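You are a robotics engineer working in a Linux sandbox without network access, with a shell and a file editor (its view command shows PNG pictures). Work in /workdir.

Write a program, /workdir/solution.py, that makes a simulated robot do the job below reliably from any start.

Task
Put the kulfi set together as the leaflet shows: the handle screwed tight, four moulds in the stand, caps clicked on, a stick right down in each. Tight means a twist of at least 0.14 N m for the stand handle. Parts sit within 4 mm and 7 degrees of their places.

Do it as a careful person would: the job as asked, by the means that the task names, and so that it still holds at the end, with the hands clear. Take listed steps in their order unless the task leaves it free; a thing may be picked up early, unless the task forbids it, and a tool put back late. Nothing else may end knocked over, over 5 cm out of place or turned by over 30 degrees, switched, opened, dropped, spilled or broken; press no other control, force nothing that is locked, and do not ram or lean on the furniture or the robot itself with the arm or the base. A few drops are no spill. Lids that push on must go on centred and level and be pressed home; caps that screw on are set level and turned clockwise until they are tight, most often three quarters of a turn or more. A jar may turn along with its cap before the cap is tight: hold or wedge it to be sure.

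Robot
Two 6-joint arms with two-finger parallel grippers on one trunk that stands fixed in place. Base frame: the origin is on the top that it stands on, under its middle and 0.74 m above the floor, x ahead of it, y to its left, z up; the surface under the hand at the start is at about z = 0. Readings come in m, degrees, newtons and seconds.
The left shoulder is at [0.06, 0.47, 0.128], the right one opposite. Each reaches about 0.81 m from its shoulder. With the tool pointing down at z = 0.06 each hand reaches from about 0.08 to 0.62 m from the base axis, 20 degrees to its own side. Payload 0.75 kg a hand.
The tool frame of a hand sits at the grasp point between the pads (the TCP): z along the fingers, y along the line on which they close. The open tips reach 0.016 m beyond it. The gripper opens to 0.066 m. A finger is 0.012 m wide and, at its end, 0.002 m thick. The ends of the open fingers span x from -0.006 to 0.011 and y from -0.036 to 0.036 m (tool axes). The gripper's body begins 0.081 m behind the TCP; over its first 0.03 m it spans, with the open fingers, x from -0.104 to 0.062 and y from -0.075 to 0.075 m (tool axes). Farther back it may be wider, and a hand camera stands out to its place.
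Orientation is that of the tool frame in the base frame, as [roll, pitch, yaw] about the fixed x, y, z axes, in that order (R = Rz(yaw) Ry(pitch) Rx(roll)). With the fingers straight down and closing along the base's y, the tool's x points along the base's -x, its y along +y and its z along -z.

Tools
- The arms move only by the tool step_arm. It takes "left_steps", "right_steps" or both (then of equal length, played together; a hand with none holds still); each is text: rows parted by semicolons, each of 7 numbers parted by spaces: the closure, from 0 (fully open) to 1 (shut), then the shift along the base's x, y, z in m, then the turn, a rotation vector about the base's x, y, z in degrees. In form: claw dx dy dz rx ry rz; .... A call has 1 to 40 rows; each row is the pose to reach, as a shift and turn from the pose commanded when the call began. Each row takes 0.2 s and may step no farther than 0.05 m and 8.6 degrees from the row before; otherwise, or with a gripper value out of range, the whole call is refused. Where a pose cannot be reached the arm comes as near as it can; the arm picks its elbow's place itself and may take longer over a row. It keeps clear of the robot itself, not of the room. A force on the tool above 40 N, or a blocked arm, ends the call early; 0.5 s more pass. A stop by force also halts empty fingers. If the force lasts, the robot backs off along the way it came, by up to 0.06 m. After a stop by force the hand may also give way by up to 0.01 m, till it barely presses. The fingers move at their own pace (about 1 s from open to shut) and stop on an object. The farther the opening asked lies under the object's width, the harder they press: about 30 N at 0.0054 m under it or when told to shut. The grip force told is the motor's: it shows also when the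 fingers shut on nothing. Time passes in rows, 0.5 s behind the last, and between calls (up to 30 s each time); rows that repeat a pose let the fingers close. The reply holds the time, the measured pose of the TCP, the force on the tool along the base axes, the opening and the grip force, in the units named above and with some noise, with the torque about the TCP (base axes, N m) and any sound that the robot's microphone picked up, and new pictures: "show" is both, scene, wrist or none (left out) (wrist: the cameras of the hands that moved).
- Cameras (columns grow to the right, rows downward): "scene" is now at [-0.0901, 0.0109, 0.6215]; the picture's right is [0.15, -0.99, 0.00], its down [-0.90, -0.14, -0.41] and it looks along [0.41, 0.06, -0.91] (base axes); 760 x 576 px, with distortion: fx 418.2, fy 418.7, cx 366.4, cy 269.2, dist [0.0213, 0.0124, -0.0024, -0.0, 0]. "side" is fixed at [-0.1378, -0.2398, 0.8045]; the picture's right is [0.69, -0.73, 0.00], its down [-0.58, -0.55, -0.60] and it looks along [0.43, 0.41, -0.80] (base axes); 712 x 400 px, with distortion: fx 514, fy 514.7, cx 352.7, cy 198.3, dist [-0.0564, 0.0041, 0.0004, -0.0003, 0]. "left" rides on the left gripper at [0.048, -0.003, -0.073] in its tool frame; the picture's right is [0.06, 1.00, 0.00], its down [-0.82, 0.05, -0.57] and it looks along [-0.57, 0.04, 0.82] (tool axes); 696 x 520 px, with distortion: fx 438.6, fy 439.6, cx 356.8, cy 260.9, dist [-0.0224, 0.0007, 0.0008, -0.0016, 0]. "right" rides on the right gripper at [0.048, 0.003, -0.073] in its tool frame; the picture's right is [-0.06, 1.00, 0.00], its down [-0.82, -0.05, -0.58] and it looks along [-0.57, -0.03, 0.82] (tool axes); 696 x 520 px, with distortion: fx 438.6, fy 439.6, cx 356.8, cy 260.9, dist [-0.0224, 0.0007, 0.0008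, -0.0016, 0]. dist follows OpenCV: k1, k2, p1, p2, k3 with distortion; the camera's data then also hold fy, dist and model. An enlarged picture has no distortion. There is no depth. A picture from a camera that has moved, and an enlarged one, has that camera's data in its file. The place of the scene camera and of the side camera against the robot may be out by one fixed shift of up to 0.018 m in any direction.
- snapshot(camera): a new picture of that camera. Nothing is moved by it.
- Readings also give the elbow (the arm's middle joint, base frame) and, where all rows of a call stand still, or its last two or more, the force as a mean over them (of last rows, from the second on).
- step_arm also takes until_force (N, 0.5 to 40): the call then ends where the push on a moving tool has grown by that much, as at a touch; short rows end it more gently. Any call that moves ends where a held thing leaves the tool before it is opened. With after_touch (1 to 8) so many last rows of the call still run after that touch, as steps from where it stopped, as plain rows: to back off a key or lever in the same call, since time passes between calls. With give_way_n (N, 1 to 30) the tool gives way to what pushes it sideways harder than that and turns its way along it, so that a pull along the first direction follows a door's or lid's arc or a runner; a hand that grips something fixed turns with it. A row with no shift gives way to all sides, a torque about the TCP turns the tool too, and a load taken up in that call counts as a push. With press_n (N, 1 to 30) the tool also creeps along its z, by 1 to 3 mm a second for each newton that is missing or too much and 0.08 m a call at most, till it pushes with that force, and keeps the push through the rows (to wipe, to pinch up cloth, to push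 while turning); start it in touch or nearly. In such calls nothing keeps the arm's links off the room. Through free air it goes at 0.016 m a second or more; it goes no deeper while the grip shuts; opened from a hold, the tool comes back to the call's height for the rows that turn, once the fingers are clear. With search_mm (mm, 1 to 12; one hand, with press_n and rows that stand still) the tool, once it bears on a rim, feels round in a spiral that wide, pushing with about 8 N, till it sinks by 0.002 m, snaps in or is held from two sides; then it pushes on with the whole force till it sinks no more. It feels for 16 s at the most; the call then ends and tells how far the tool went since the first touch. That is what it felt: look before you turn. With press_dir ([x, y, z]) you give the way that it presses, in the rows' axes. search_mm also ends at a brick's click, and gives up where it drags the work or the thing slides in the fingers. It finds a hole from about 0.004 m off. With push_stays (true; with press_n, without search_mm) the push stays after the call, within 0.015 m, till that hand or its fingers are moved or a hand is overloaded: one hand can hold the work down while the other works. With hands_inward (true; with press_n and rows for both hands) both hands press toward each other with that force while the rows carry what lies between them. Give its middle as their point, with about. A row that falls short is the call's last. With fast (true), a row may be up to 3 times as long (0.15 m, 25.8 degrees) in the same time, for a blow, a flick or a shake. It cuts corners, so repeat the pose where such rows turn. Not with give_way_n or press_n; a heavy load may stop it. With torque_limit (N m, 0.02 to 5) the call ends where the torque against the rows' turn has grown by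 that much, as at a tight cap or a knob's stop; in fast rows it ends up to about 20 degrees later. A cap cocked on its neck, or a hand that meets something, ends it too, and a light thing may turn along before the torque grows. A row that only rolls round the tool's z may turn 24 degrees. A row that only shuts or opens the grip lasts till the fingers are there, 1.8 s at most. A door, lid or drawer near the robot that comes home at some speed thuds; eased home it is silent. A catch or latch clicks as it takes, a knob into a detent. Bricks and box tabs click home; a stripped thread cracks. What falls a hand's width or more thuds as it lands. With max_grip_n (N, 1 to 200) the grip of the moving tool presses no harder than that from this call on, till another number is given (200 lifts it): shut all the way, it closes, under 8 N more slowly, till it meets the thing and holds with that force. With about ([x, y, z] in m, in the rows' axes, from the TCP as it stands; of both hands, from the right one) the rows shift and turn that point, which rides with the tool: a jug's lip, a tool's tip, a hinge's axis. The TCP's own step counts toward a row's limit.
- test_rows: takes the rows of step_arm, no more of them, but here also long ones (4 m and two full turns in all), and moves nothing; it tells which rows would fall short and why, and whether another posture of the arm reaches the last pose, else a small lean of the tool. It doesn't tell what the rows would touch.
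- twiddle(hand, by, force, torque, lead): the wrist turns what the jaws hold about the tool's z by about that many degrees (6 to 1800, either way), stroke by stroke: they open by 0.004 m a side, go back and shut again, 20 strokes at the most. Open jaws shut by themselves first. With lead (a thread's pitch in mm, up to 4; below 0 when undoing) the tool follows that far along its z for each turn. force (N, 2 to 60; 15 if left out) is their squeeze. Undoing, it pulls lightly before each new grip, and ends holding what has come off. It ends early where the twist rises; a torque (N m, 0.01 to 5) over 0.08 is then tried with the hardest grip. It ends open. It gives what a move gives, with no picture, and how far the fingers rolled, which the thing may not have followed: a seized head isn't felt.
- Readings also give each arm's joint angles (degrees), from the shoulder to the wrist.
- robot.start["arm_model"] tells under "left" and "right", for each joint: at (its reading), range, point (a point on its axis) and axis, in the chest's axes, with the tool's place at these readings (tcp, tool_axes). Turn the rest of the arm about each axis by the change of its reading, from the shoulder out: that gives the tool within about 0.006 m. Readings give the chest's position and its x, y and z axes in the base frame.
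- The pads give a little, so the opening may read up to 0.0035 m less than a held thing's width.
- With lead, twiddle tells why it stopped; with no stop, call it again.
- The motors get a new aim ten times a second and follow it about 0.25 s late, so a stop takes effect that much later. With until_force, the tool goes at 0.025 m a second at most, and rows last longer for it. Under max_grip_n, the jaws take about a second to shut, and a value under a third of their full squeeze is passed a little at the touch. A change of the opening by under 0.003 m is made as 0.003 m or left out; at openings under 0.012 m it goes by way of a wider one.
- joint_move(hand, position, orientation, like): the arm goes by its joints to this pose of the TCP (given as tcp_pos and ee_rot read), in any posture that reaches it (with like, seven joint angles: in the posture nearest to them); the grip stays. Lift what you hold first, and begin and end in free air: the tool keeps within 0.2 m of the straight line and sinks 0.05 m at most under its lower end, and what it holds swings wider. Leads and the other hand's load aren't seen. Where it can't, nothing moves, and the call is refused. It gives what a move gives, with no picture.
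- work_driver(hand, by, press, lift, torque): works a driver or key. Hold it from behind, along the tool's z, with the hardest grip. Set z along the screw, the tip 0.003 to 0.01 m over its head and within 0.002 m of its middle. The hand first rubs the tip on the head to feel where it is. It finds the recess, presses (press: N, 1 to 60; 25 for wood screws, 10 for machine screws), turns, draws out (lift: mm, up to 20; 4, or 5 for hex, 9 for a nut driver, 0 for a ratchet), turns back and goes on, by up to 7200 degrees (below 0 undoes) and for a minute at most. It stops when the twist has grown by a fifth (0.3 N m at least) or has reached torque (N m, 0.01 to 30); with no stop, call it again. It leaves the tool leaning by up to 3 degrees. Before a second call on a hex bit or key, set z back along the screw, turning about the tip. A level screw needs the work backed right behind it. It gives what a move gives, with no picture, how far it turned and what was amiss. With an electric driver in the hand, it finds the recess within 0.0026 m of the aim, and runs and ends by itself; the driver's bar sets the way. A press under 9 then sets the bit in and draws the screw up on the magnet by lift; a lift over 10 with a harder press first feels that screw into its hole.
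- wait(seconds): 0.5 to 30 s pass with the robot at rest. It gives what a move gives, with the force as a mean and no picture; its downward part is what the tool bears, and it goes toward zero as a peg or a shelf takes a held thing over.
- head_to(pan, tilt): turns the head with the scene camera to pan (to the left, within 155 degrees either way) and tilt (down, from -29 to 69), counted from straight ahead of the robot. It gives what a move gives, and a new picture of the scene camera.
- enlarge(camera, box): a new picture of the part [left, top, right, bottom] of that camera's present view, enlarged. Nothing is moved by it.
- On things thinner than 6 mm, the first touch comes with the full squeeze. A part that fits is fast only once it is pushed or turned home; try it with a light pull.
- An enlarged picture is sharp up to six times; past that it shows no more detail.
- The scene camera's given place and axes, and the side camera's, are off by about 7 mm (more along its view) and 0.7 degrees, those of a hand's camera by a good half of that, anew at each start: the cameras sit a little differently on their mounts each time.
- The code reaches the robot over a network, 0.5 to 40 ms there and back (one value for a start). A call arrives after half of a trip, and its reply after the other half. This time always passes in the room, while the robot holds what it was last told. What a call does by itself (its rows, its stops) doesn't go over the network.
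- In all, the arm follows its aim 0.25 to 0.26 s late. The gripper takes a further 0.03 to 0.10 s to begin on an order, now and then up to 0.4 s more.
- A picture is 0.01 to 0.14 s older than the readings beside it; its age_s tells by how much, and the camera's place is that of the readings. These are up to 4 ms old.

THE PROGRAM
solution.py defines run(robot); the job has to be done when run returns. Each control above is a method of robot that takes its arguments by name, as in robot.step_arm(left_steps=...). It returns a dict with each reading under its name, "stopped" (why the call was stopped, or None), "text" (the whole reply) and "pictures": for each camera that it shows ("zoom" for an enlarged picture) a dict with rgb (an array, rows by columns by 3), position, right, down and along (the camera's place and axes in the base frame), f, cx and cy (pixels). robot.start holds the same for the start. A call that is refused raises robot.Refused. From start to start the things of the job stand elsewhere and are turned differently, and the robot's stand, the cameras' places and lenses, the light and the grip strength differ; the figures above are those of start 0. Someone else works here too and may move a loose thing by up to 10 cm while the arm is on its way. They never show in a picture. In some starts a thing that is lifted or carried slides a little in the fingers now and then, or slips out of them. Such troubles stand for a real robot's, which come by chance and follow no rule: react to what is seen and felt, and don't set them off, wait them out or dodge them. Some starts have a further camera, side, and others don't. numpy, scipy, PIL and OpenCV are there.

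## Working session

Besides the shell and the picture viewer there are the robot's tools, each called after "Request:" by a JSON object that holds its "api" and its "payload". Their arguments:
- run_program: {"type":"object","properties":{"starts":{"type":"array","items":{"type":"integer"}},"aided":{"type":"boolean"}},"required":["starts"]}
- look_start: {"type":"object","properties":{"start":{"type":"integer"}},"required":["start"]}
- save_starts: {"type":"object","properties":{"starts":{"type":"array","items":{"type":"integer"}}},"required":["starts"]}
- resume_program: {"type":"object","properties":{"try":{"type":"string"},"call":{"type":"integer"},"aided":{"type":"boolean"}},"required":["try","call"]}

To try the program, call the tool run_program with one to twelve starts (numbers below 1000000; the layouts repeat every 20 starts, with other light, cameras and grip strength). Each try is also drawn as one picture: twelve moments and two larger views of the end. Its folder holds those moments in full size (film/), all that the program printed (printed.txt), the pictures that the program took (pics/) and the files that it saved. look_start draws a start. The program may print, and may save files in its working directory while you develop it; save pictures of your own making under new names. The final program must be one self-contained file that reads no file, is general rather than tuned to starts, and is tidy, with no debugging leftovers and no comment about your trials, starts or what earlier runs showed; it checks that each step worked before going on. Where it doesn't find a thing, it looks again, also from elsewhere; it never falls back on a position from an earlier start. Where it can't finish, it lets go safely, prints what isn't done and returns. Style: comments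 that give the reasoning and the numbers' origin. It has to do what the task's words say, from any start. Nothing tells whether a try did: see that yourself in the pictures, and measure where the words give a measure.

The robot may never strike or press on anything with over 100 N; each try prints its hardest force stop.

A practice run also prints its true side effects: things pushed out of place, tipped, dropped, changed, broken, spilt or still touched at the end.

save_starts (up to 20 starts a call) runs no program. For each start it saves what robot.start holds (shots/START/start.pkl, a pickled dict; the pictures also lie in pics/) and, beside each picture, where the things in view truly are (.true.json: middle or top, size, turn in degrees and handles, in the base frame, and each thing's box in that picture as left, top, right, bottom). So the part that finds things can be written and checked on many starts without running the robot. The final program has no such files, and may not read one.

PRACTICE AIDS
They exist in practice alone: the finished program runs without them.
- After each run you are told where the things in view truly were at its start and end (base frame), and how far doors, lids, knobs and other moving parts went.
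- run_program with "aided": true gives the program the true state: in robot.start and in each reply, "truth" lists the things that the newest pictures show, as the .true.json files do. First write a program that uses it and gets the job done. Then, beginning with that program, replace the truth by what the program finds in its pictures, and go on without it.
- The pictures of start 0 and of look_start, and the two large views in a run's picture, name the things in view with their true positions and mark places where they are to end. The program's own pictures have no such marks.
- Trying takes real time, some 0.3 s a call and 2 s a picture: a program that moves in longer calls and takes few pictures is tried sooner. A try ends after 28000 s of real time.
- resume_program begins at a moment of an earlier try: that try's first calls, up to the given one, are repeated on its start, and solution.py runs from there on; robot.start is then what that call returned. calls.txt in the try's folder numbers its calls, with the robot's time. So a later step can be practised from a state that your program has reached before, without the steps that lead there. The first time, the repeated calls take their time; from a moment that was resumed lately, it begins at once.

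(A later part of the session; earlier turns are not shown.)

```bash
cd /workdir && cat src/p6*; cat src/p3*
```

```text
# ---------------------------------------------------------------------------------------------
# The work cell: getting about, and knowing what is where
# ---------------------------------------------------------------------------------------------

COUNTS = {'leaflet': 1, 'cap tray': 1, 'mould tray': 1, 'stand': 1, 'handle': 1, 'mould': 4, 'cap': 4, 'stick': 4}
# The share of a thing's edges that a picture has to show: midway between true and chance fits.
SURE = {'leaflet': 0.5, 'cap tray': 0.5, 'mould tray': 0.5, 'stand': 0.58, 'handle': 0.6, 'mould': 0.62,
        'cap': 0.58, 'stick': 0.55}


def levelled(view, shape, T, others=()):
    """The pose of a thing that stands flat on the table, from a looser fit."""
    middle = place(T, shape.middle)
    T = on_table(shift(view.on_level(view.pixels(middle), shape.middle[2]) - middle) @ T)
    return fit([view], shape, T, belief(10 * MM, 0.01 * MM, 0.01 * DEG, 5 * DEG), others=others, blurs=(3, 2, 1.5)).T


class Cell:
    def __init__(self, robot):
        self.link = Link(robot)
        self.arms = Arm(self.link, 'left'), Arm(self.link, 'right')
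        self.room = Room(self.arms)
        self.head, self.gazes = None, itertools.cycle(GAZES)
        self.calibrated = False
        self.overview = None    # the head's latest picture of the whole table
        self.earlier = None     # the last such picture in which all things were accounted for
        self.homes = []         # the things as they were in it
        self.ghosts = []        # things that a picture seemed to show, and a closer one did not
        self.doubts = []        # things that a hand did not find as they seemed

    def go(self, arm, q, margin=WIDE):
        """Only one arm is out at a time."""
        self.park(self.room.other(arm))
        arm.travel(self.room.route(arm, q, margin))

    def park(self, arm):
        if np.abs(arm.rest_posture() - arm.joints()).max() > 8 * DEG:
            arm.travel(self.room.route(arm, arm.rest_posture(), 2 * WIDE))
            arm.anchor()

    def begin(self):
        """Nothing has been seen yet, so each arm draws in and up before it swings aside."""
        for arm in self.arms:
            arm.travel([arm.rest_posture(heading_of(arm.tool()[:3, 3] - arm.shoulder)), arm.rest_posture()])
            arm.anchor()
        self.head = Head(self.link, *next(self.gazes))

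    def head_view(self, point=None, radius=None):
        view = self.head.panorama() if point is None else self.head.close_up(point, radius)
        for arm in self.arms:
            arm.mask(view)
        return view

    # -- finding things

    def survey(self):
        """Looks over the table afresh: first where things were or belong, then everywhere."""
        room = self.room
        self.overview = None    # frees its memory first
        view = self.overview = self.head_view()
        if self.earlier is not None:
            # Ten grey levels are well above the grain, which the blur has taken down further.
            view.changed = np.abs(cv2.blur(view.rgb - self.earlier, (3, 3))).max(axis=2) > 10
        loose = [part for part in room.parts if not part.arm and part.seat is None]
        known, room.parts = room.parts, room.besides(*loose)
        moved = [part for part in loose if not any(map(part.is_like, self.homes))]
        for kind in COUNTS:
            if kind == 'stand':
                self.find_stand(view)
            else:
                self.seek(view, kind, [part.T for part in moved if part.kind == kind])
            if kind not in SEATS and not room.all(kind):
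                room.parts = known      # to keep clear of, until a better look
                if not self.calibrated:
                    self.head = Head(self.link, *next(self.gazes))
                raise Trouble(f'the {kind} is not to be seen')
        if (self.calibrated and len(room.parts) == sum(COUNTS.values())
                and not any(part.stray or part.arm for part in room.parts)):
            self.earlier, self.homes = cv2.convertScaleAbs(view.rgb), [copy.copy(part) for part in room.parts]

    def candidates(self, view, kind, shape, hints):
        """Where the picture shows this kind of thing, the likeliest first; `hints` are lists of guesses."""
        others = [] if kind == 'stand' else self.room.parts

        def ranked(fits, least):
            """The farthest stick shows a dozen edge points beyond chance; much less tells nothing."""
            note('ranked', kind, *[f'{share:.2f}/{n} {ps(T)}' for T, share, n in sorted(fits, key=evidence, reverse=True)[:6]])
            return [found.T for found in sorted(fits, key=evidence, reverse=True)
                    if found.share > least and evidence(found) > 8]

        hinted = [confirm(view, shape, guesses, others) for guesses in hints]
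        yield from ranked(hinted, SURE[kind] + 0.08)
        # A poorer fit has to hold its own against the rest of the picture, though with a head start.
        fits = [Fit(T, share + 0.08, count) for T, share, count in hinted if share > SURE[kind]]
        fits += [confirm(view, shape, guesses, others) for guesses in self.room.askew(kind)]
        yield from ranked(fits + self.search_all_over(view, kind, shape, others), SURE[kind])

    def search_all_over(self, view, kind, shape, others):
        ground = self.room.ground()
        if kind not in COLOURS:
            coarse = ground[(np.round(ground[:, :2] / GRID) % 6 == 0).all(axis=1)]
            return find(view, shape, [shift(spot) @ T for spot in coarse for T in LIES[kind]], 4 * GRID, others, 1)
        by_change = kind in SEATS and view.changed is not None
        unexplained = view.changed.copy() if by_change else np.ones_like(view.masked)
        for part in others:
            if part.kind in COLOURS and COLOURS[part.kind][0] in COLOURS[kind]:
                # A stick has the trays' colour: on their floors it shows only as a change.
                for body in part.shape.boxes[1:] if by_change and 'tray' in part.kind else [part.shape.skin]:
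                    unexplained &= ~view.silhouette(place(part.T, body), 4)
        cues = colour_cues(view, ground)
        cue = unexplained & np.any([cues[colour] for colour in COLOURS[kind]], axis=0)
        missing, rests = max(1, COUNTS[kind] - len(self.room.all(kind))), LIES[kind]
        if kind in SEATS and self.homes:
            view, rests = view.focused(unexplained), rests + LEANS[kind]
        guesses = list(places_by_colour(view, shape, rests, ground, cue, missing + 2))
        # What is mostly hidden has so few edges that they may all be found by chance.
        return [found for found in find(view, shape, guesses, 2 * GRID, others, missing)
                if view.shows(place(found.T, shape.skin), others).mean() > 0.35]

    def find_stand(self, view):
        room, shape = self.room, self.room.assembly()
        hints = [[room.stand.T @ T for T in LIES['stand']]] if room.stand else []
        T = next(self.candidates(view, 'stand', shape, hints), None)
        if T is None:
            return
        room.stand = room.stand or Part('stand', T)
        # A quarter turn changes its looks by little: that has to be worth more than a stick's edges.
        unturned = max((T @ spin(a * DEG) for a in (0, 90, 180, 270)), key=lambda U: U[:3, 0] @ room.stand.T[:3, 0])
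        if evidence(recognise(view, shape, unturned)) > evidence(recognise(view, shape, T)) - 20:
            T = unturned
        room.move_stand(levelled(view, shape, T))
        room.parts.append(room.stand)
        # What is loose on the stand and in plain view has to be there still.
        for part in room.seated():
            if not part.fast and not (part.kind == 'mould' and room.on_seat('cap', part.seat)):
                T, share, _ = recognise(view, part.shape, part.T, room.besides(part), 2 * MM)
                note('seated', part.kind, part.seat, round(share, 2), gs(part.T, T))
                if 0 < share < SURE[part.kind] - 0.1:
                    room.parts.remove(part)

    def seek(self, view, kind, last_seen=()):
        """Adds the things of this kind that the picture shows, until none is missing."""
        room, shape = self.room, SHAPES[kind]
        if len(room.all(kind)) == COUNTS[kind]:
            return
        usual = room.holders(kind) + [room.seat_pose(kind, seat) for seat in room.free_seats(kind)]
        usual += [home.T for home in self.homes if home.kind == kind and home.seat is None]
        for T in self.candidates(view, kind, shape, [[T] for T in [*usual, *last_seen]]):
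            part = Part(kind, levelled(view, shape, T) if 'tray' in kind else T)
            if any(np.linalg.norm(part.centre() - other.centre()) < 25 * MM for other in room.all(kind)):
                continue
            if kind in SEATS and (self.homes or room.holders(kind)):
                if any(map(part.is_like, self.ghosts)) or not self.is_borne_out(part):
                    note('rejected', kind, ps(T))
                    continue
                if any(map(part.is_like, self.doubts)) or not any(part.is_like(Part(kind, U)) for U in usual):
                    part.stray = view
            part.seat = None if part.stray else room.seat_of(part)
            note('seek', kind, ps(T), part.seat, 'stray' if part.stray else '')
            room.parts.append(part)
            if len(room.all(kind)) == COUNTS[kind]:
                return

    def is_borne_out(self, part):
        """A part is where it was before, or else the head's picture has changed wherever it would show.

        That tells it from the trays' rims and from the drawings on the leaflet.
        """
        view, shape = self.overview, part.shape
        if view.changed is None or any(map(part.is_like, self.homes)):
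            return True
        points = place(part.T, shape.middle + 0.7 * (shape.skin - shape.middle))
        shown = view.shows(points, self.room.parts)
        return shown.mean() < 0.3 or view.at(view.changed, points[shown]).mean() > 0.4

    def look_at(self, points, others=(), views=()):
        """A hand's picture from where most of these points show, and from another side than these views."""
        middle = points.mean(axis=0)

        def merit(stance):
            arm, q = stance
            eye = (arm.tool(q) @ arm.mount())[:3, 3]
            apart = min([angle_between(eye - middle, view.T[:3, 3] - middle) for view in views] + [50 * DEG])
            return apart * (0.1 + in_sight(eye, points, others).mean())

        for arm in sorted(self.arms, key=lambda arm: np.linalg.norm(middle - arm.shoulder)):
            postures = viewpoints(self.room, arm, middle, 0.22)
            if len(postures):
                self.go(*max(((arm, q) for q in postures), key=merit), 2 * WIDE)
                arm.jaws(OPEN)
                return arm.look()
        raise Trouble(f'no hand can look at {middle.round(2)}')

    def look_around(self, kind):
        """Searches the table with the hands' cameras, first round the stand, which hides the most."""
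        room, spots = self.room, self.room.ground()
        squares = np.array(list(itertools.product((0.14, 0.31, 0.48), (-0.4, -0.2, 0, 0.2, 0.4), [0])))
        for square in sorted(squares, key=lambda square: np.linalg.norm(square - room.stand.centre() - 0.06 * X)):
            near = spots[np.abs(spots - square).max(axis=1) < 0.1] + 5 * MM * Z
            if len(near) > 50:
                self.seek(self.look_at(near[::5], room.parts, [self.overview]), kind)
            if any(part.seat is None for part in room.all(kind)):
                return
        self.earlier, self.ghosts = None, []    # it may have been ruled out wrongly
        raise Trouble(f'a {kind} is nowhere to be seen')

    def examine(self, part):
        """A stray may lean on something in any way, so it is fitted freely to pictures from three sides."""
        others, views = self.room.besides(part), [part.stray]
        for _ in range(2):
            views.append(self.look_at(place(part.T, part.shape.skin), others, views))
        T, share, _ = triangulate(views, part.shape, part.T, others, lambda T: self.room.could_rest(part, T))
        note('examined', part.kind, round(share, 2), ps(part.T), ps(T), place(T, part.shape.middle))
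        tell_truth(self)
        if share < 0.68 or not self.room.could_rest(part, T) or any(
                Part(part.kind, T).is_like(other) for other in others if not other.stray):
            self.ghosts.append(Part(part.kind, part.T))
            raise Trouble(f'what looked like a {part.kind} is none')
        part.T, part.stray = T, None
        part.seat = self.room.seat_of(part)

    def doubt(self, part, reason):
        """The trouble to raise when a part is not as it seemed. If it seems so again, it is examined."""
        self.doubts.append(Part(part.kind, part.T))
        return Trouble(reason)

    def watch_stand(self):
        """Follows small shifts of the stand with the head."""
        room, shape = self.room, self.room.assembly()
        view = self.head_view(place(room.stand.T, shape.middle), 0.11)
        held = [part for part in room.parts if part.arm]
        T, share, _ = recognise(view, shape, room.stand.T, held)
        T = levelled(view, shape, T, held)
        moved = np.linalg.norm(gap(room.stand.T, T)[:3])
        note('watch stand', round(share, 2), gs(room.stand.T, T))
        if share < SURE['stand'] or moved > 8 * MM:
            raise Trouble('the stand is not where it was')
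        room.move_stand(T)
        return moved

    # -- calibration

    def calibrate(self):
        room, stand = self.room, self.room.stand
        self.watch_stand()
        as_seen = stand.T
        sightings, fingertips = {arm: [] for arm in self.arms}, {}
        try:
            for arm in self.arms:
                views = []
                for q in most_telling(arm, viewpoints(room, arm, stand.centre(), 0.17), 7):
                    self.go(arm, q, 2.5 * WIDE)
                    self.link.call('wait', seconds=0.5)
                    views.append(arm.look())
                    T = stand_seen(views[-1], stand.T)
                    if T is not None:
                        sightings[arm].append((arm.joints(), inv(views[-1].T) @ T))
                        solve_errors(self.arms, stand, sightings, fingertips)
                if len(sightings[arm]) < 5:
                    raise Trouble(f'the {arm.side} hand does not see the stand')
                fingertips[arm] = fingertips_seen(arm, views)
            self.park(arm)
            misfits = solve_errors(self.arms, stand, sightings, fingertips)
            note('calibration', misfits.round(1), fingertips.values(), stand.T[:3, 3], [(arm.errors / ERROR_SIZES).round(1) for arm in self.arms])
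            found, stand.T = stand.T, as_seen
            if self.watch_stand() > 1.5 * MM or np.median(misfits) > 4:
                raise Trouble('the stand has moved while the arms were being calibrated on it')
            stand.T = found
            self.head.calibrate(stand)
        except Trouble:
            for arm in self.arms:
                arm.errors = np.zeros(len(ERROR_SIZES))
            raise
        self.calibrated = True
        room.parts = [stand]    # all else was placed by a camera that has now been moved


# ---------------------------------------------------------------------------------------------
# The room: what stands where, and ways round it
# ---------------------------------------------------------------------------------------------

TRUNK = np.array([[-0.125, -0.045, 0], [0.045, 0.045, 0.7]])    # the trunk leans back inside this box
FOOT = 0.105                                                    # the radius of an arm's foot
GRID = 10 * MM
WIDE = 15 * MM                                                  # room kept on the way between places
# The table stands in a corner, under a shelf. The arms keep within the width that they need at
# rest, below the head, and so little beyond the leaflet's middle that they miss the wall behind it.
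FARTHEST_ASIDE, HIGHEST, PAST_LEAFLET = 0.65, 0.63, 0.1


class Room:
    def __init__(self, arms):
        self.arms = arms
        self.at_rest = {arm: arm.balls(arm.rest_posture(), OPEN) for arm in arms}
        self.parts = []
        self.stand = None
        self.random = np.random.default_rng(0)

    def all(self, kind):
        return [part for part in self.parts if part.kind == kind]

    def trays(self):
        return self.all('cap tray') + self.all('mould tray')

    def besides(self, *parts):
        return [part for part in self.parts if part not in parts]

    def other(self, arm):
        return next(a for a in self.arms if a is not arm)

    # -- the stand and what is on it

    def seated(self):
        return [part for part in self.parts if part.seat is not None]

    def on_seat(self, kind, seat):
        return next((part for part in self.all(kind) if part.seat == seat), None)

    def free_seats(self, kind):
        """The moulds come after the handle; a cap needs a mould under it, and a stick a cap."""
        if kind == 'mould' and not self.on_seat('handle', 0):
            return []
        under = {'cap': 'mould', 'stick': 'cap'}.get(kind)
        return [seat for seat in range(len(SEATS.get(kind, ())))
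                if not self.on_seat(kind, seat) and (not under or self.on_seat(under, seat))]

    def seat_pose(self, kind, seat):
        return self.stand.T @ shift(np.array(SEATS[kind][seat]) * MM)

    def seat_of(self, part):
        seats = (seat for seat in self.free_seats(part.kind) if part.sits_on(self.seat_pose(part.kind, seat)))
        return next(seats, None)

    def askew(self, kind):
        """For each free seat, how a part may stick in it: a mould beside its socket, a cap on one side."""
        if kind not in ('mould', 'cap'):
            return []
        pivot = (48 if kind == 'mould' else 5) * MM * Z
        return [[lifted(self.seat_pose(kind, seat), 5 * MM) @ spin(heading * DEG) @ turned_about(pivot, tilt * DEG * X)
                 for heading in range(0, 360, 30) for tilt in (12, 23)] for seat in self.free_seats(kind)]

    def holders(self, kind):
        """The poses that the trays' cradles, holes and peg give to the parts in them."""
        if kind == 'mould':
            return [tray.T @ shift([x * MM, y * MM, 0]) @ lying(30) @ shift(-MOULD.middle)
                    for tray in self.all('mould tray') for x, y in CRADLES]
        return [tray.T @ shift([x * MM, y * MM, 4 * MM])
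                for tray in self.all('cap tray') for x, y in {'stick': HOLES, 'handle': [PEG]}.get(kind, ())]

    def move_stand(self, T):
        move = T @ inv(self.stand.T)
        for part in [self.stand, *self.seated()]:
            part.T = move @ part.T

    def assembly(self):
        """The stand with all that is on it, as one shape."""
        pieces = [(STAND, (0, 0, 0))] + [(part.shape, SEATS[part.kind][part.seat]) for part in self.seated()]
        return Turned([(x + dx, y + dy, [(r, z + dz, flag) for r, z, flag in profile])
                       for shape, (dx, dy, dz) in pieces for x, y, profile in shape.solids],
                      np.concatenate([shape.bulk / MM + (dx, dy, 0, dz, dz) for shape, (dx, dy, dz) in pieces]))

    # -- clearance

    def ground(self):
        """A grid of the spots within reach where a thing could lie: on the table or on a tray's floor."""
        spots = GRID * np.array(list(itertools.product(range(7, 66), range(-60, 61), [0])))
        spots = spots[cdist(spots[:, :2], [arm.shoulder[:2] for arm in self.arms]).min(axis=1) > FOOT + 2 * GRID]
        for tray in self.trays():
            floor = tray.shape.high[0]
            spots[(np.abs(place(inv(tray.T), spots)) < floor).all(axis=1), 2] = floor[2]
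        for leaflet in self.all('leaflet'):
            behind, aside, _ = place(inv(on_table(leaflet.T)), spots).T
            spots = spots[(behind < 0) | (np.abs(aside) > LEAFLET.high[0, 1])]
        return spots

    def distance(self, points, spare=(), table=True):
        """From each point to the nearest thing or wall, or to the table; beyond 0.11 m all is one."""
        back = min((leaflet.centre()[0] + PAST_LEAFLET for leaflet in self.all('leaflet')), default=np.inf)
        nearest = np.minimum(outside(*np.moveaxis(np.maximum(TRUNK[0] - points, points - TRUNK[1]), -1, 0)),
                             ((back, FARTHEST_ASIDE, HIGHEST) - np.abs(points)).min(axis=-1)).clip(max=0.11)
        if table:
            nearest = np.minimum(nearest, points[..., 2])
        for part in self.besides(*spare):
            near = np.linalg.norm(points - part.centre(), axis=-1) - part.shape.size < nearest
            if near.any() and not part.arm:
                nearest[near] = np.minimum(nearest[near], part.shape.distance(place(inv(part.T), points[near])))
        return nearest

    def rests(self, kind):
        """Poses for a part at a few places on the bare table, with room round them and near to both arms."""
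        spots = self.ground()
        spots = spots[(spots[:, 2] == 0) & (spots[:, 0] > 0.115)]
        merit = (4 * self.distance(spots + 10 * MM * Z, table=False).clip(max=0.075)
                 - cdist(spots, [arm.shoulder for arm in self.arms]).max(axis=1))
        chosen = []
        for _ in range(3):
            chosen.append(spots[merit.argmax()])
            merit[np.linalg.norm(spots - chosen[-1], axis=1) < 60 * MM] = -np.inf
        return [shift(spot - place(T, SHAPES[kind].middle) * (1, 1, 0)) @ T
                for spot in chosen for T in each_way(RESTS[kind], range(0, 360, 30))]

    def could_rest(self, part, T):
        """Whether the part stands, or lies with both its halves on something, and is not a tray's rim."""
        skin = place(T, part.shape.skin)
        for tray in self.trays():
            rim = place(tray.T, tray.shape.edges(None, 4 * MM)[0])
            if np.median(cdist(skin, rim).min(axis=1)) < 7 * MM:
                return False
        borne, upper = self.distance(skin, [part]) < 6 * MM, part.shape.skin[:, 2] > part.shape.middle[2]
        return borne.any() if abs(T[2, 2]) > 0.8 else borne[upper].any() and borne[~upper].any()

    def gaps(self, arm, path, opening=None, spare=(), now=True):
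        """How near each ball of the arm comes to anything at each row of a path.

        For a move that is made `now`, the load counts too, and the other arm isn't taken to be at rest.
        """
        path = np.atleast_2d(path)
        centres, radii = arm.balls(path, arm.opening() if opening is None else opening)
        if arm.held and now:
            T = arm.tool(path) @ arm.held.grip.in_hand
            skin = np.einsum('nij,mj->nmi', T[:, :3, :3], arm.held.shape.skin) + T[:, None, :3, 3]
            centres, radii = np.concatenate([skin, centres], axis=1), np.r_[np.zeros(skin.shape[1]), radii]
        apart = self.distance(centres, spare)
        # The hand also has to miss its own arm's foot and shoulder, and all of it the other arm.
        hand = centres[:, :-LIMB_BALLS]
        from_axis = np.linalg.norm(hand[..., :2] - arm.shoulder[:2], axis=-1)
        for radius, top in ((FOOT, 0.07), (0.065, 0.17)):
            apart[:, :-LIMB_BALLS] = np.minimum(apart[:, :-LIMB_BALLS], outside(from_axis - radius, hand[..., 2] - top))
        other = self.other(arm)
        theirs, their_radii = other.balls(other.joints(), other.opening()) if now else self.at_rest[other]
        between = (cdist(centres.reshape(-1, 3), theirs[0]) - their_radii).min(axis=1)
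        return np.minimum(apart, between.reshape(apart.shape)) - radii

    def clearance(self, arm, path, opening=None):
        return self.gaps(arm, path, opening).min(axis=1)

    def rate(self, arm, poses, opening, spare=()):
        """The cost of going straight from pose to pose: infinite if it can't be done, low if roomy."""
        lines = []
        for A, B in zip(poses, poses[1:]):
            lines.append(arm.solve_line(A, B, 2 + int(np.linalg.norm(gap(A, B)[:3]) / (25 * MM))))
            if lines[-1] is None:
                return np.inf
        path = np.concatenate(lines)
        gaps = self.gaps(arm, path, opening, spare, now=False)
        if gaps.min() < -0.5 * MM:
            return np.inf
        reserve = np.minimum(path - arm.low, arm.high - path).min(axis=0)
        return 0.3 * np.exp(-gaps.min(axis=0) / (5 * MM)).sum() + 2 * np.exp(-reserve / (12 * DEG)).sum()

    def route(self, arm, goal, margin=WIDE):
        """Corners of a way in straight joint moves to the goal: the shortest among random ones."""
        ends = np.array([arm.joints(), goal])
        tight = np.minimum(self.clearance(arm, ends) - 1.5 * MM, margin)
        reach = np.array([0.55, 0.55, 0.45, 0.2, 0.25, 0.11])   # m of the hand's travel per radian, at most

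        def free(a, b):
            path = np.linspace(a, b, int(np.linalg.norm((b - a) * reach) / (12 * MM)) + 2)
            # Near an end that is itself in a tight spot, less room has to do.
            from_ends = np.linalg.norm((path[:, None] - ends) * reach, axis=2)
            return (self.clearance(arm, path) >= np.minimum((tight + 0.1 * from_ends).min(axis=1), margin)).all()

        # Most ways lead up and over, or in towards the shoulder: these postures are tried first.
        raised = [arm.solve(shift(inwards * (arm.shoulder - T[:3, 3]) * (1, 1, 0) + height * Z) @ T)
                  for T in arm.tool(ends) for height in (0.04, 0.08, 0.13) for inwards in (0, 0.2)]
        nodes = ends
        seeds = np.array([*ends, arm.rest_posture()] + [q for q in raised if q is not None])
        for spread in (0, 0.03, 0.06, 0.1, 0.2):
            extra = seeds[2:]
            if spread:
                a, b = self.random.choice(seeds, (2, 60))
                extra = a + self.random.uniform(-0.3, 1.3, (60, 1)).clip(0, 1) * (b - a)
                extra += self.random.normal(size=(60, 6)) * spread / np.maximum(reach, 0.3)
            extra = extra.clip(arm.low, arm.high)
            nodes = np.r_[nodes, extra[self.clearance(arm, extra) > 1.2 * margin]]
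            cost = cdist(nodes * reach, nodes * reach) + 0.1
            checked = set()
            for _ in range(200):
                before = dijkstra(cost, indices=0, return_predecessors=True)[1]
                if before[1] < 0:
                    break
                way = [1]
                while way[0] != 0:
                    way.insert(0, before[way[0]])
                for a, b in zip(way, way[1:]):
                    if (a, b) not in checked and not free(nodes[a], nodes[b]):
                        cost[a, b] = cost[b, a] = np.inf
                        break
                    checked.add((a, b))
                else:
                    return nodes[way[1:]]
        raise Trouble(f'the {arm.side} arm finds no free way')
```

```bash
cd /workdir && cat dev/lg.sh dev/drill.sh dev/full.sh dev/res.sh; sed -n '685,697p;728,736p' runs/035_start283/detail.txt | cut -c1-330
```

```text
#!/bin/bash
# lg.sh run from to kindregex : condensed log
python3 - "$@" <<'P'
import sys,re
run,a,b=sys.argv[1],int(sys.argv[2]),int(sys.argv[3]); k=sys.argv[4] if len(sys.argv)>4 else 'xxx'
for l in open(f'/workdir/runs/{run}/log.txt'):
    n=int(l[1:].split()[0])
    if not a<=n<=b or re.search(r'checkpoint|ranked|hinted|vs truth|\] down |calibration',l): continue
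    if re.search(r'\] (seek|searched|rejected|seated)',l) and not (re.search(k,l) and re.search('stray|searched|rejected|seek.* [0-3] ',l)): continue
    if '] truth' in l:
        l=l.split('truth')[0]+'truth '+' '.join(m.replace(' ','') for m in re.findall(r"\('(?:%s)', .*?\)"%k,l))+'\n'
    print(l[:230].rstrip())
P
#!/bin/bash
cat > /workdir/solution.py <<G
import sys; sys.path.insert(0,'/workdir/dev')
from harness import *
def run(robot):
    job = Job(Rec(robot)); n = int(os.getcwd().split('start')[-1].split('/')[0])
    kind = ['handle', 'mould', 'cap', 'stick'][n % 4]
    drill(job, kind, 3, n, kind == 'handle')
    job.work()
G
#!/bin/bash
cat > /workdir/solution.py <<F
import sys; sys.path.insert(0,'/workdir/dev')
from harness import *
def run(robot):
    Job(Rec(robot)).work()
F
#!/bin/bash
# res.sh run call : writes a solution.py that goes on from that checkpoint
cat > /workdir/solution.py <<F
import sys; sys.path.insert(0,'/workdir/dev')
from harness import *
def run(robot):
    restore('/workdir/runs/$1/ck_$2.pkl', Rec(robot)).work()
F
685 1167.1 step_arm {'right_steps': 25}  [0.2873, -0.5331, 0.2815] [4.8, -1.4, 4.6] [0.06, -0.08, 0.11] 0.0206 []
686 1167.8 joint_move {'hand': 'right', 'position': [0.2876594210092576, -0.5333168065286599, 0.286002919497155], 'orientation': [-178.72957924215757, -0.6252873996391911, 165.83892455181768], 'like': [-14.471663602710997, -21.802451166709396, 0.0, 100.81395779769355, -1.3003739436029254, 101.60397606902977, -0.5722544133986933]
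687 1172.4 step_arm {'left_steps': 20}  [0.3609, 0.4863, 0.0728] [2.1, 0.7, 3.5] [-0.01, 0.02, -0.26] 0.0163 []
688 1172.4 snapshot {'camera': 'left'}  
689 1174.3 step_arm {'left_steps': 6}  [0.3744, 0.4631, 0.0338] [0.9, 1.9, 3.8] [-0.04, 0.14, -0.04] 0.0163 []
690 1174.3 snapshot {'camera': 'left'}  
691 1175.7 step_arm {'left_steps': 4}  [0.3778, 0.4562, 0.0221] [1.0, 2.3, 3.3] [-0.08, 0.12, -0.02] 0.0163 []
692 1177.0 step_arm {'left_steps': 4}  [0.3783, 0.4538, 0.0177] [-8.6, 7.3, 20.7] [-0.06, 0.39, -0.26] 0.0172 []
693 1178.1 step_arm {'left_steps': 3}  [0.3784, 0.4539, 0.0175] [-16.5, 6.8, 30.3] [-0.3, 0.45, -0.32] 0.0174 []
694 1178.9 step_arm {'left_steps': 3} stopped in row 1 (left hand): the force on the tool passed its limit at 60 N (the readings are from after the stop); the commanded pose is now the measured one [0.3782, 0.4523, 0.0179] [-0.7, -1.3, 0.3] [0.12, -0.17, 0.1] 0.0142 ['stops so far: 1, the hardest at 60 N', 'stopped in row 1 (lef
695 1180.0 step_arm {'left_steps': 3}  [0.3777, 0.4523, 0.0179] [0.4, -1.1, 0.5] [0.11, -0.1, 0.09] 0.0144 ['stops so far: 1, the hardest at 60 N']
696 1180.0 snapshot {'camera': 'scene'}  
697 1182.2 step_arm {'left_steps': 8}  [0.3641, 0.4899, 0.0783] [-0.9, -1.2, -5.5] [0.07, -0.15, 0.01] 0.0146 ['stops so far: 1, the hardest at 60 N']
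728 1247.1 step_arm {'left_steps': 6}  [0.3721, 0.4639, 0.0341] [1.5, 1.0, 4.2] [-0.07, 0.15, -0.01] 0.0156 ['stops so far: 1, the hardest at 60 N']
729 1247.1 snapshot {'camera': 'left'}  
730 1248.5 step_arm {'left_steps': 4}  [0.3757, 0.4541, 0.0231] [2.1, 1.1, 4.3] [-0.07, 0.1, -0.01] 0.0156 ['stops so far: 1, the hardest at 60 N']
731 1249.8 step_arm {'left_steps': 4}  [0.3764, 0.4507, 0.0176] [-9.8, 4.4, 17.6] [0.17, 0.24, 0.05] 0.0158 ['stops so far: 1, the hardest at 60 N']
732 1250.9 step_arm {'left_steps': 3}  [0.3768, 0.4508, 0.0176] [-16.4, 4.0, 26.6] [-0.11, 0.35, -0.01] 0.0166 ['stops so far: 1, the hardest at 60 N']
733 1251.7 step_arm {'left_steps': 3} stopped in row 1 (left hand): the force on the tool passed its limit at 50 N (the readings are from after the stop); the commanded pose is now the measured one [0.3769, 0.4492, 0.0176] [3.9, -0.6, 0.0] [0.06, -0.07, 0.15] 0.012 ['stops so far: 2, the hardest at 60 N', 'stopped in row 1 (left
734 1253.7 step_arm {'left_steps': 3}  [0.3769, 0.4491, 0.018] [0.9, -0.7, 1.1] [0.09, 0.06, 0.06] 0.0163 ['stops so far: 2, the hardest at 60 N']
735 1253.7 snapshot {'camera': 'scene'}  
736 1255.8 step_arm {'left_steps': 8}  [0.3608, 0.4901, 0.0783] [0.4, -1.4, -5.8] [0.08, -0.14, 0.01] 0.0163 ['stops so far: 2, the hardest at 60 N']
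```

```bash
cd /workdir && dev/lg.sh 035_start283 660 790 stick; echo; grep -n "stopped" runs/035_start291/detail.txt | grep "force on" | cut -c1-260; grep -c . runs/035_start291/log.txt; grep -n "TROUBLE" runs/035_start291/log.txt runs/035_start295/log.txt runs/035_start299/log.txt | cut -c1-200
```

```text
[661 1129s] in hand stick 0.83 [ 0.7 -0.6 -0.7]mm [ 0.2  0.5 -0.2]deg 0.0036
[663 1133s] in hand stick 0.82 [-0.5  0.1  0.6]mm [-0.  -0.3  0. ]deg 0.0036
[664 1133s] cap by head 0.8 [-0.7 -0.8  0. ]mm [ 0.1 -0.2  0. ]deg
[664 1133s] stick by head 0.8 [-0.3 -1.4 -0.1]mm [-0.4  0.   0. ]deg
[680 1153s] landed [-1.8 -2.5 -0.3]mm [-0.6 -0.1  0.6]deg
[683 1156s] sight stick 0.75 [1.1 3.6 1.1]mm [-0.6  0.8 -0.1]deg
[683 1156s] placed [-0.5 -0.2  0.8]mm [ -1.1   0.7 -28.7]deg
[683 1156s] PLAN stick 2.0 (399.5,329.1,22.8) z(-7.8,56.1,-0.15) left 65 3
[688 1172s] sight stick 0.77 [-0.5 -0.4 -0.2]mm [-0.4 -0.1 -0.5]deg
[690 1174s] sight stick 0.71 [-0.9  1.1 -0.6]mm [-0.4 -0.  -0.5]deg
[694 1179s] gripped stick 0.0142 [-1.2  1.2  4.1]mm [-0.4 -0.2 -0.2]deg
[695 1180s] TROUBLE the fingers closed to 14 mm on the stick
[696 1180s] truth ('stick',[250,65,75],3,-120.0) ('stick',[306,20,76],3,-90.0) ('stick',[384,393,12],81,0.0) ('stick',[314,-305,9],96,-63.0)
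[705 1187s] seek stick (395.4,329.4,21.2) z(-6.0,56.3,-0.16) None stray
[705 1187s] seek stick (376.1,-272.0,16.8) z(-49.9,-27.4,-0.11) None stray
[712 1203s] examined stick 0.82 (395.4,329.4,21.2) z(-6.0,56.3,-0.16) (395.2,327.5,23.4) z(-6.8,56.2,-0.15) [0.3872 0.3937 0.0132]
[713 1203s] truth ('stick',[250,65,75],3,-120.0) ('stick',[306,20,76],3,-90.0) ('stick',[384,393,12],81,0.0) ('stick',[314,-305,9],96,-63.0)
[721 1228s] examined stick 0.77 (376.1,-272.0,16.8) z(-49.9,-27.4,-0.11) (375.9,-272.1,16.4) z(-49.6,-27.9,-0.12) [ 0.3175 -0.3049  0.0084]
[722 1228s] truth ('stick',[250,65,75],3,-120.0) ('stick',[306,20,76],3,-90.0) ('stick',[384,393,12],81,0.0) ('stick',[314,-305,9],96,-63.0)
[722 1228s] PLAN stick 1.8 (395.2,327.5,23.4) z(-6.8,56.2,-0.15) left 65 3
[727 1245s] sight stick 0.79 [-1.   0.9 -0.1]mm [-0.3 -0.  -0.9]deg
[729 1247s] sight stick 0.77 [ 0.2 -1.5 -0.6]mm [-0.7 -0.1 -0.1]deg
[733 1252s] gripped stick 0.012 [-1.2  0.7  3.6]mm [-0.2 -0.2 -0.2]deg
[734 1254s] TROUBLE the fingers closed to 12 mm on the stick
[735 1254s] truth ('stick',[250,65,75],3,-120.0) ('stick',[306,20,76],3,-90.0) ('stick',[383,391,13],81,-150.0) ('stick',[314,-305,9],96,-63.0)
[744 1261s] seek stick (393.0,327.0,21.9) z(-4.9,56.4,-0.16) None stray
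[744 1261s] seek stick (376.5,-272.1,16.2) z(-49.6,-28.0,-0.11) None stray
[751 1279s] examined stick 0.81 (393.0,327.0,21.9) z(-4.9,56.4,-0.16) (392.9,325.3,24.2) z(-5.4,56.3,-0.16) [0.3866 0.3917 0.0134]
[752 1279s] truth ('stick',[250,65,75],3,-120.0) ('stick',[306,20,76],3,-90.0) ('stick',[383,391,13],81,-150.0) ('stick',[314,-305,9],96,-63.0)
[760 1297s] examined stick 0.78 (376.5,-272.1,16.2) z(-49.6,-28.0,-0.11) (258.4,-337.2,1.6) z(49.9,27.5,0.11) [ 0.3171 -0.3047  0.0089]
[761 1297s] truth ('stick',[250,65,75],3,-120.0) ('stick',[306,20,76],3,-90.0) ('stick',[383,391,13],81,-150.0) ('stick',[314,-305,9],96,-63.0)
[761 1297s] PLAN stick 1.8 (392.9,325.3,24.2) z(-5.4,56.3,-0.16) left 65 3
[766 1318s] sight stick 0.79 [-1.1  0.5 -0.1]mm [-0.4 -0.  -0.6]deg
[768 1320s] sight stick 0.77 [ 0.5  0.5 -0.4]mm [-0.1 -0.   0.1]deg
[773 1326s] gripped stick 0.0036 [-0.2  0.3  1.5]mm [-0.   0.1  0.3]deg
[775 1328s] in hand stick 0.86 [ 0.2 -0.1  4.6]mm [ 0.  -1.1 -0.1]deg 0.0036
[777 1336s] in hand stick 0.82 [ 1.3 -0.3 -1.9]mm [ 0.1  0.9 -0.2]deg 0.0036
[778 1336s] cap by head 0.77 [ 0.1 -1.4  0. ]mm [ 0.1 -0.1  0. ]deg
[778 1336s] stick by head 0.82 [0.5 2.1 0.1]mm [ 0.  -0.1 -0. ]deg
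[788 1350s] landed [-0.7  0.9  0.2]mm [ 0.4 -0.3 -0.4]deg

643:643 1042.9 step_arm {'right_steps': 3} stopped in row 3 (right hand): the force on the tool passed its limit at 43 N (the readings are from after the stop); the commanded pose is now the measured one [0.2397, -0.2714, 0.0245] [0.2, -2.1, 3.4] [0.11, 0.12, 
706:706 1147.9 step_arm {'right_steps': 3} stopped in row 3 (right hand): the force on the tool passed its limit at 45 N (the readings are from after the stop); the commanded pose is now the measured one [0.2459, -0.2679, 0.0233] [-1.9, -2.0, 5.7] [0.11, 0.09,
732:732 1194.9 step_arm {'right_steps': 3} stopped in row 3 (right hand): the force on the tool passed its limit at 41 N (the readings are from after the stop); the commanded pose is now the measured one [0.2512, -0.2678, 0.0233] [-2.0, -1.9, 5.4] [0.11, 0.1, 
759:759 1242.9 step_arm {'right_steps': 2} stopped in row 2 (right hand): the force on the tool passed its limit at 45 N (the readings are from after the stop); the commanded pose is now the measured one [0.2515, -0.2679, 0.0234] [-1.2, -2.2, 3.9] [0.21, 0.02,
546
runs/035_start291/log.txt:300:[506 815s] TROUBLE drill
runs/035_start291/log.txt:322:[531 851s] TROUBLE drill
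runs/035_start291/log.txt:348:[562 909s] TROUBLE drill
runs/035_start291/log.txt:408:[643 1043s] TROUBLE the fingers are blocked on their way to the stick
runs/035_start291/log.txt:430:[680 1101s] TROUBLE the fingers are blocked on their way to the stick
runs/035_start291/log.txt:452:[706 1148s] TROUBLE the fingers are blocked on their way to the stick
runs/035_start291/log.txt:474:[732 1195s] TROUBLE the fingers are blocked on their way to the stick
runs/035_start291/log.txt:496:[759 1243s] TROUBLE the right arm was stopped: stopped in row 2 (right hand): the force on the tool passed its limit at 45 N (the readings are from after the stop); the c
runs/035_start295/log.txt:319:[520 890s] TROUBLE drill
runs/035_start295/log.txt:379:[598 1014s] TROUBLE drill
runs/035_start295/log.txt:420:[645 1102s] TROUBLE the stick is not where it was
runs/035_start295/log.txt:445:[676 1154s] TROUBLE drill
runs/035_start295/log.txt:468:[708 1217s] TROUBLE the fingers are blocked on their way to the stick
runs/035_start295/log.txt:490:[735 1267s] TROUBLE the fingers are blocked on their way to the stick
runs/035_start295/log.txt:512:[764 1324s] TROUBLE the fingers are blocked on their way to the stick
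runs/035_start299/log.txt:319:[516 870s] TROUBLE drill
runs/035_start299/log.txt:345:[548 930s] TROUBLE drill
runs/035_start299/log.txt:374:[585 1008s] TROUBLE drill
runs/035_start299/log.txt:437:[673 1172s] TROUBLE the fingers are blocked on their way to the stick
runs/035_start299/log.txt:462:[710 1246s] TROUBLE the fingers are blocked on their way to the stick
runs/035_start299/log.txt:487:[746 1328s] TROUBLE the fingers are blocked on their way to the stick
runs/035_start299/log.txt:512:[781 1400s] TROUBLE the fingers are blocked on their way to the stick
runs/035_start299/log.txt:537:[817 1472s] TROUBLE the fingers are blocked on their way to the stick
runs/035_start299/log.txt:562:[852 1551s] TROUBLE the fingers are blocked on their way to the stick
runs/035_start299/log.txt:587:[889 1626s] TROUBLE the fingers are blocked on their way to the stick
runs/035_start299/log.txt:612:[927 1700s] TROUBLE the fingers are blocked on their way to the stick
runs/035_start299/log.txt:637:[963 1775s] TROUBLE the fingers are blocked on their way to the stick
runs/035_start299/log.txt:662:[1002 1853s] TROUBLE the fingers are blocked on their way to the stick
runs/035_start299/log.txt:687:[1040 1926s] TROUBLE the fingers are blocked on their way to the stick
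```

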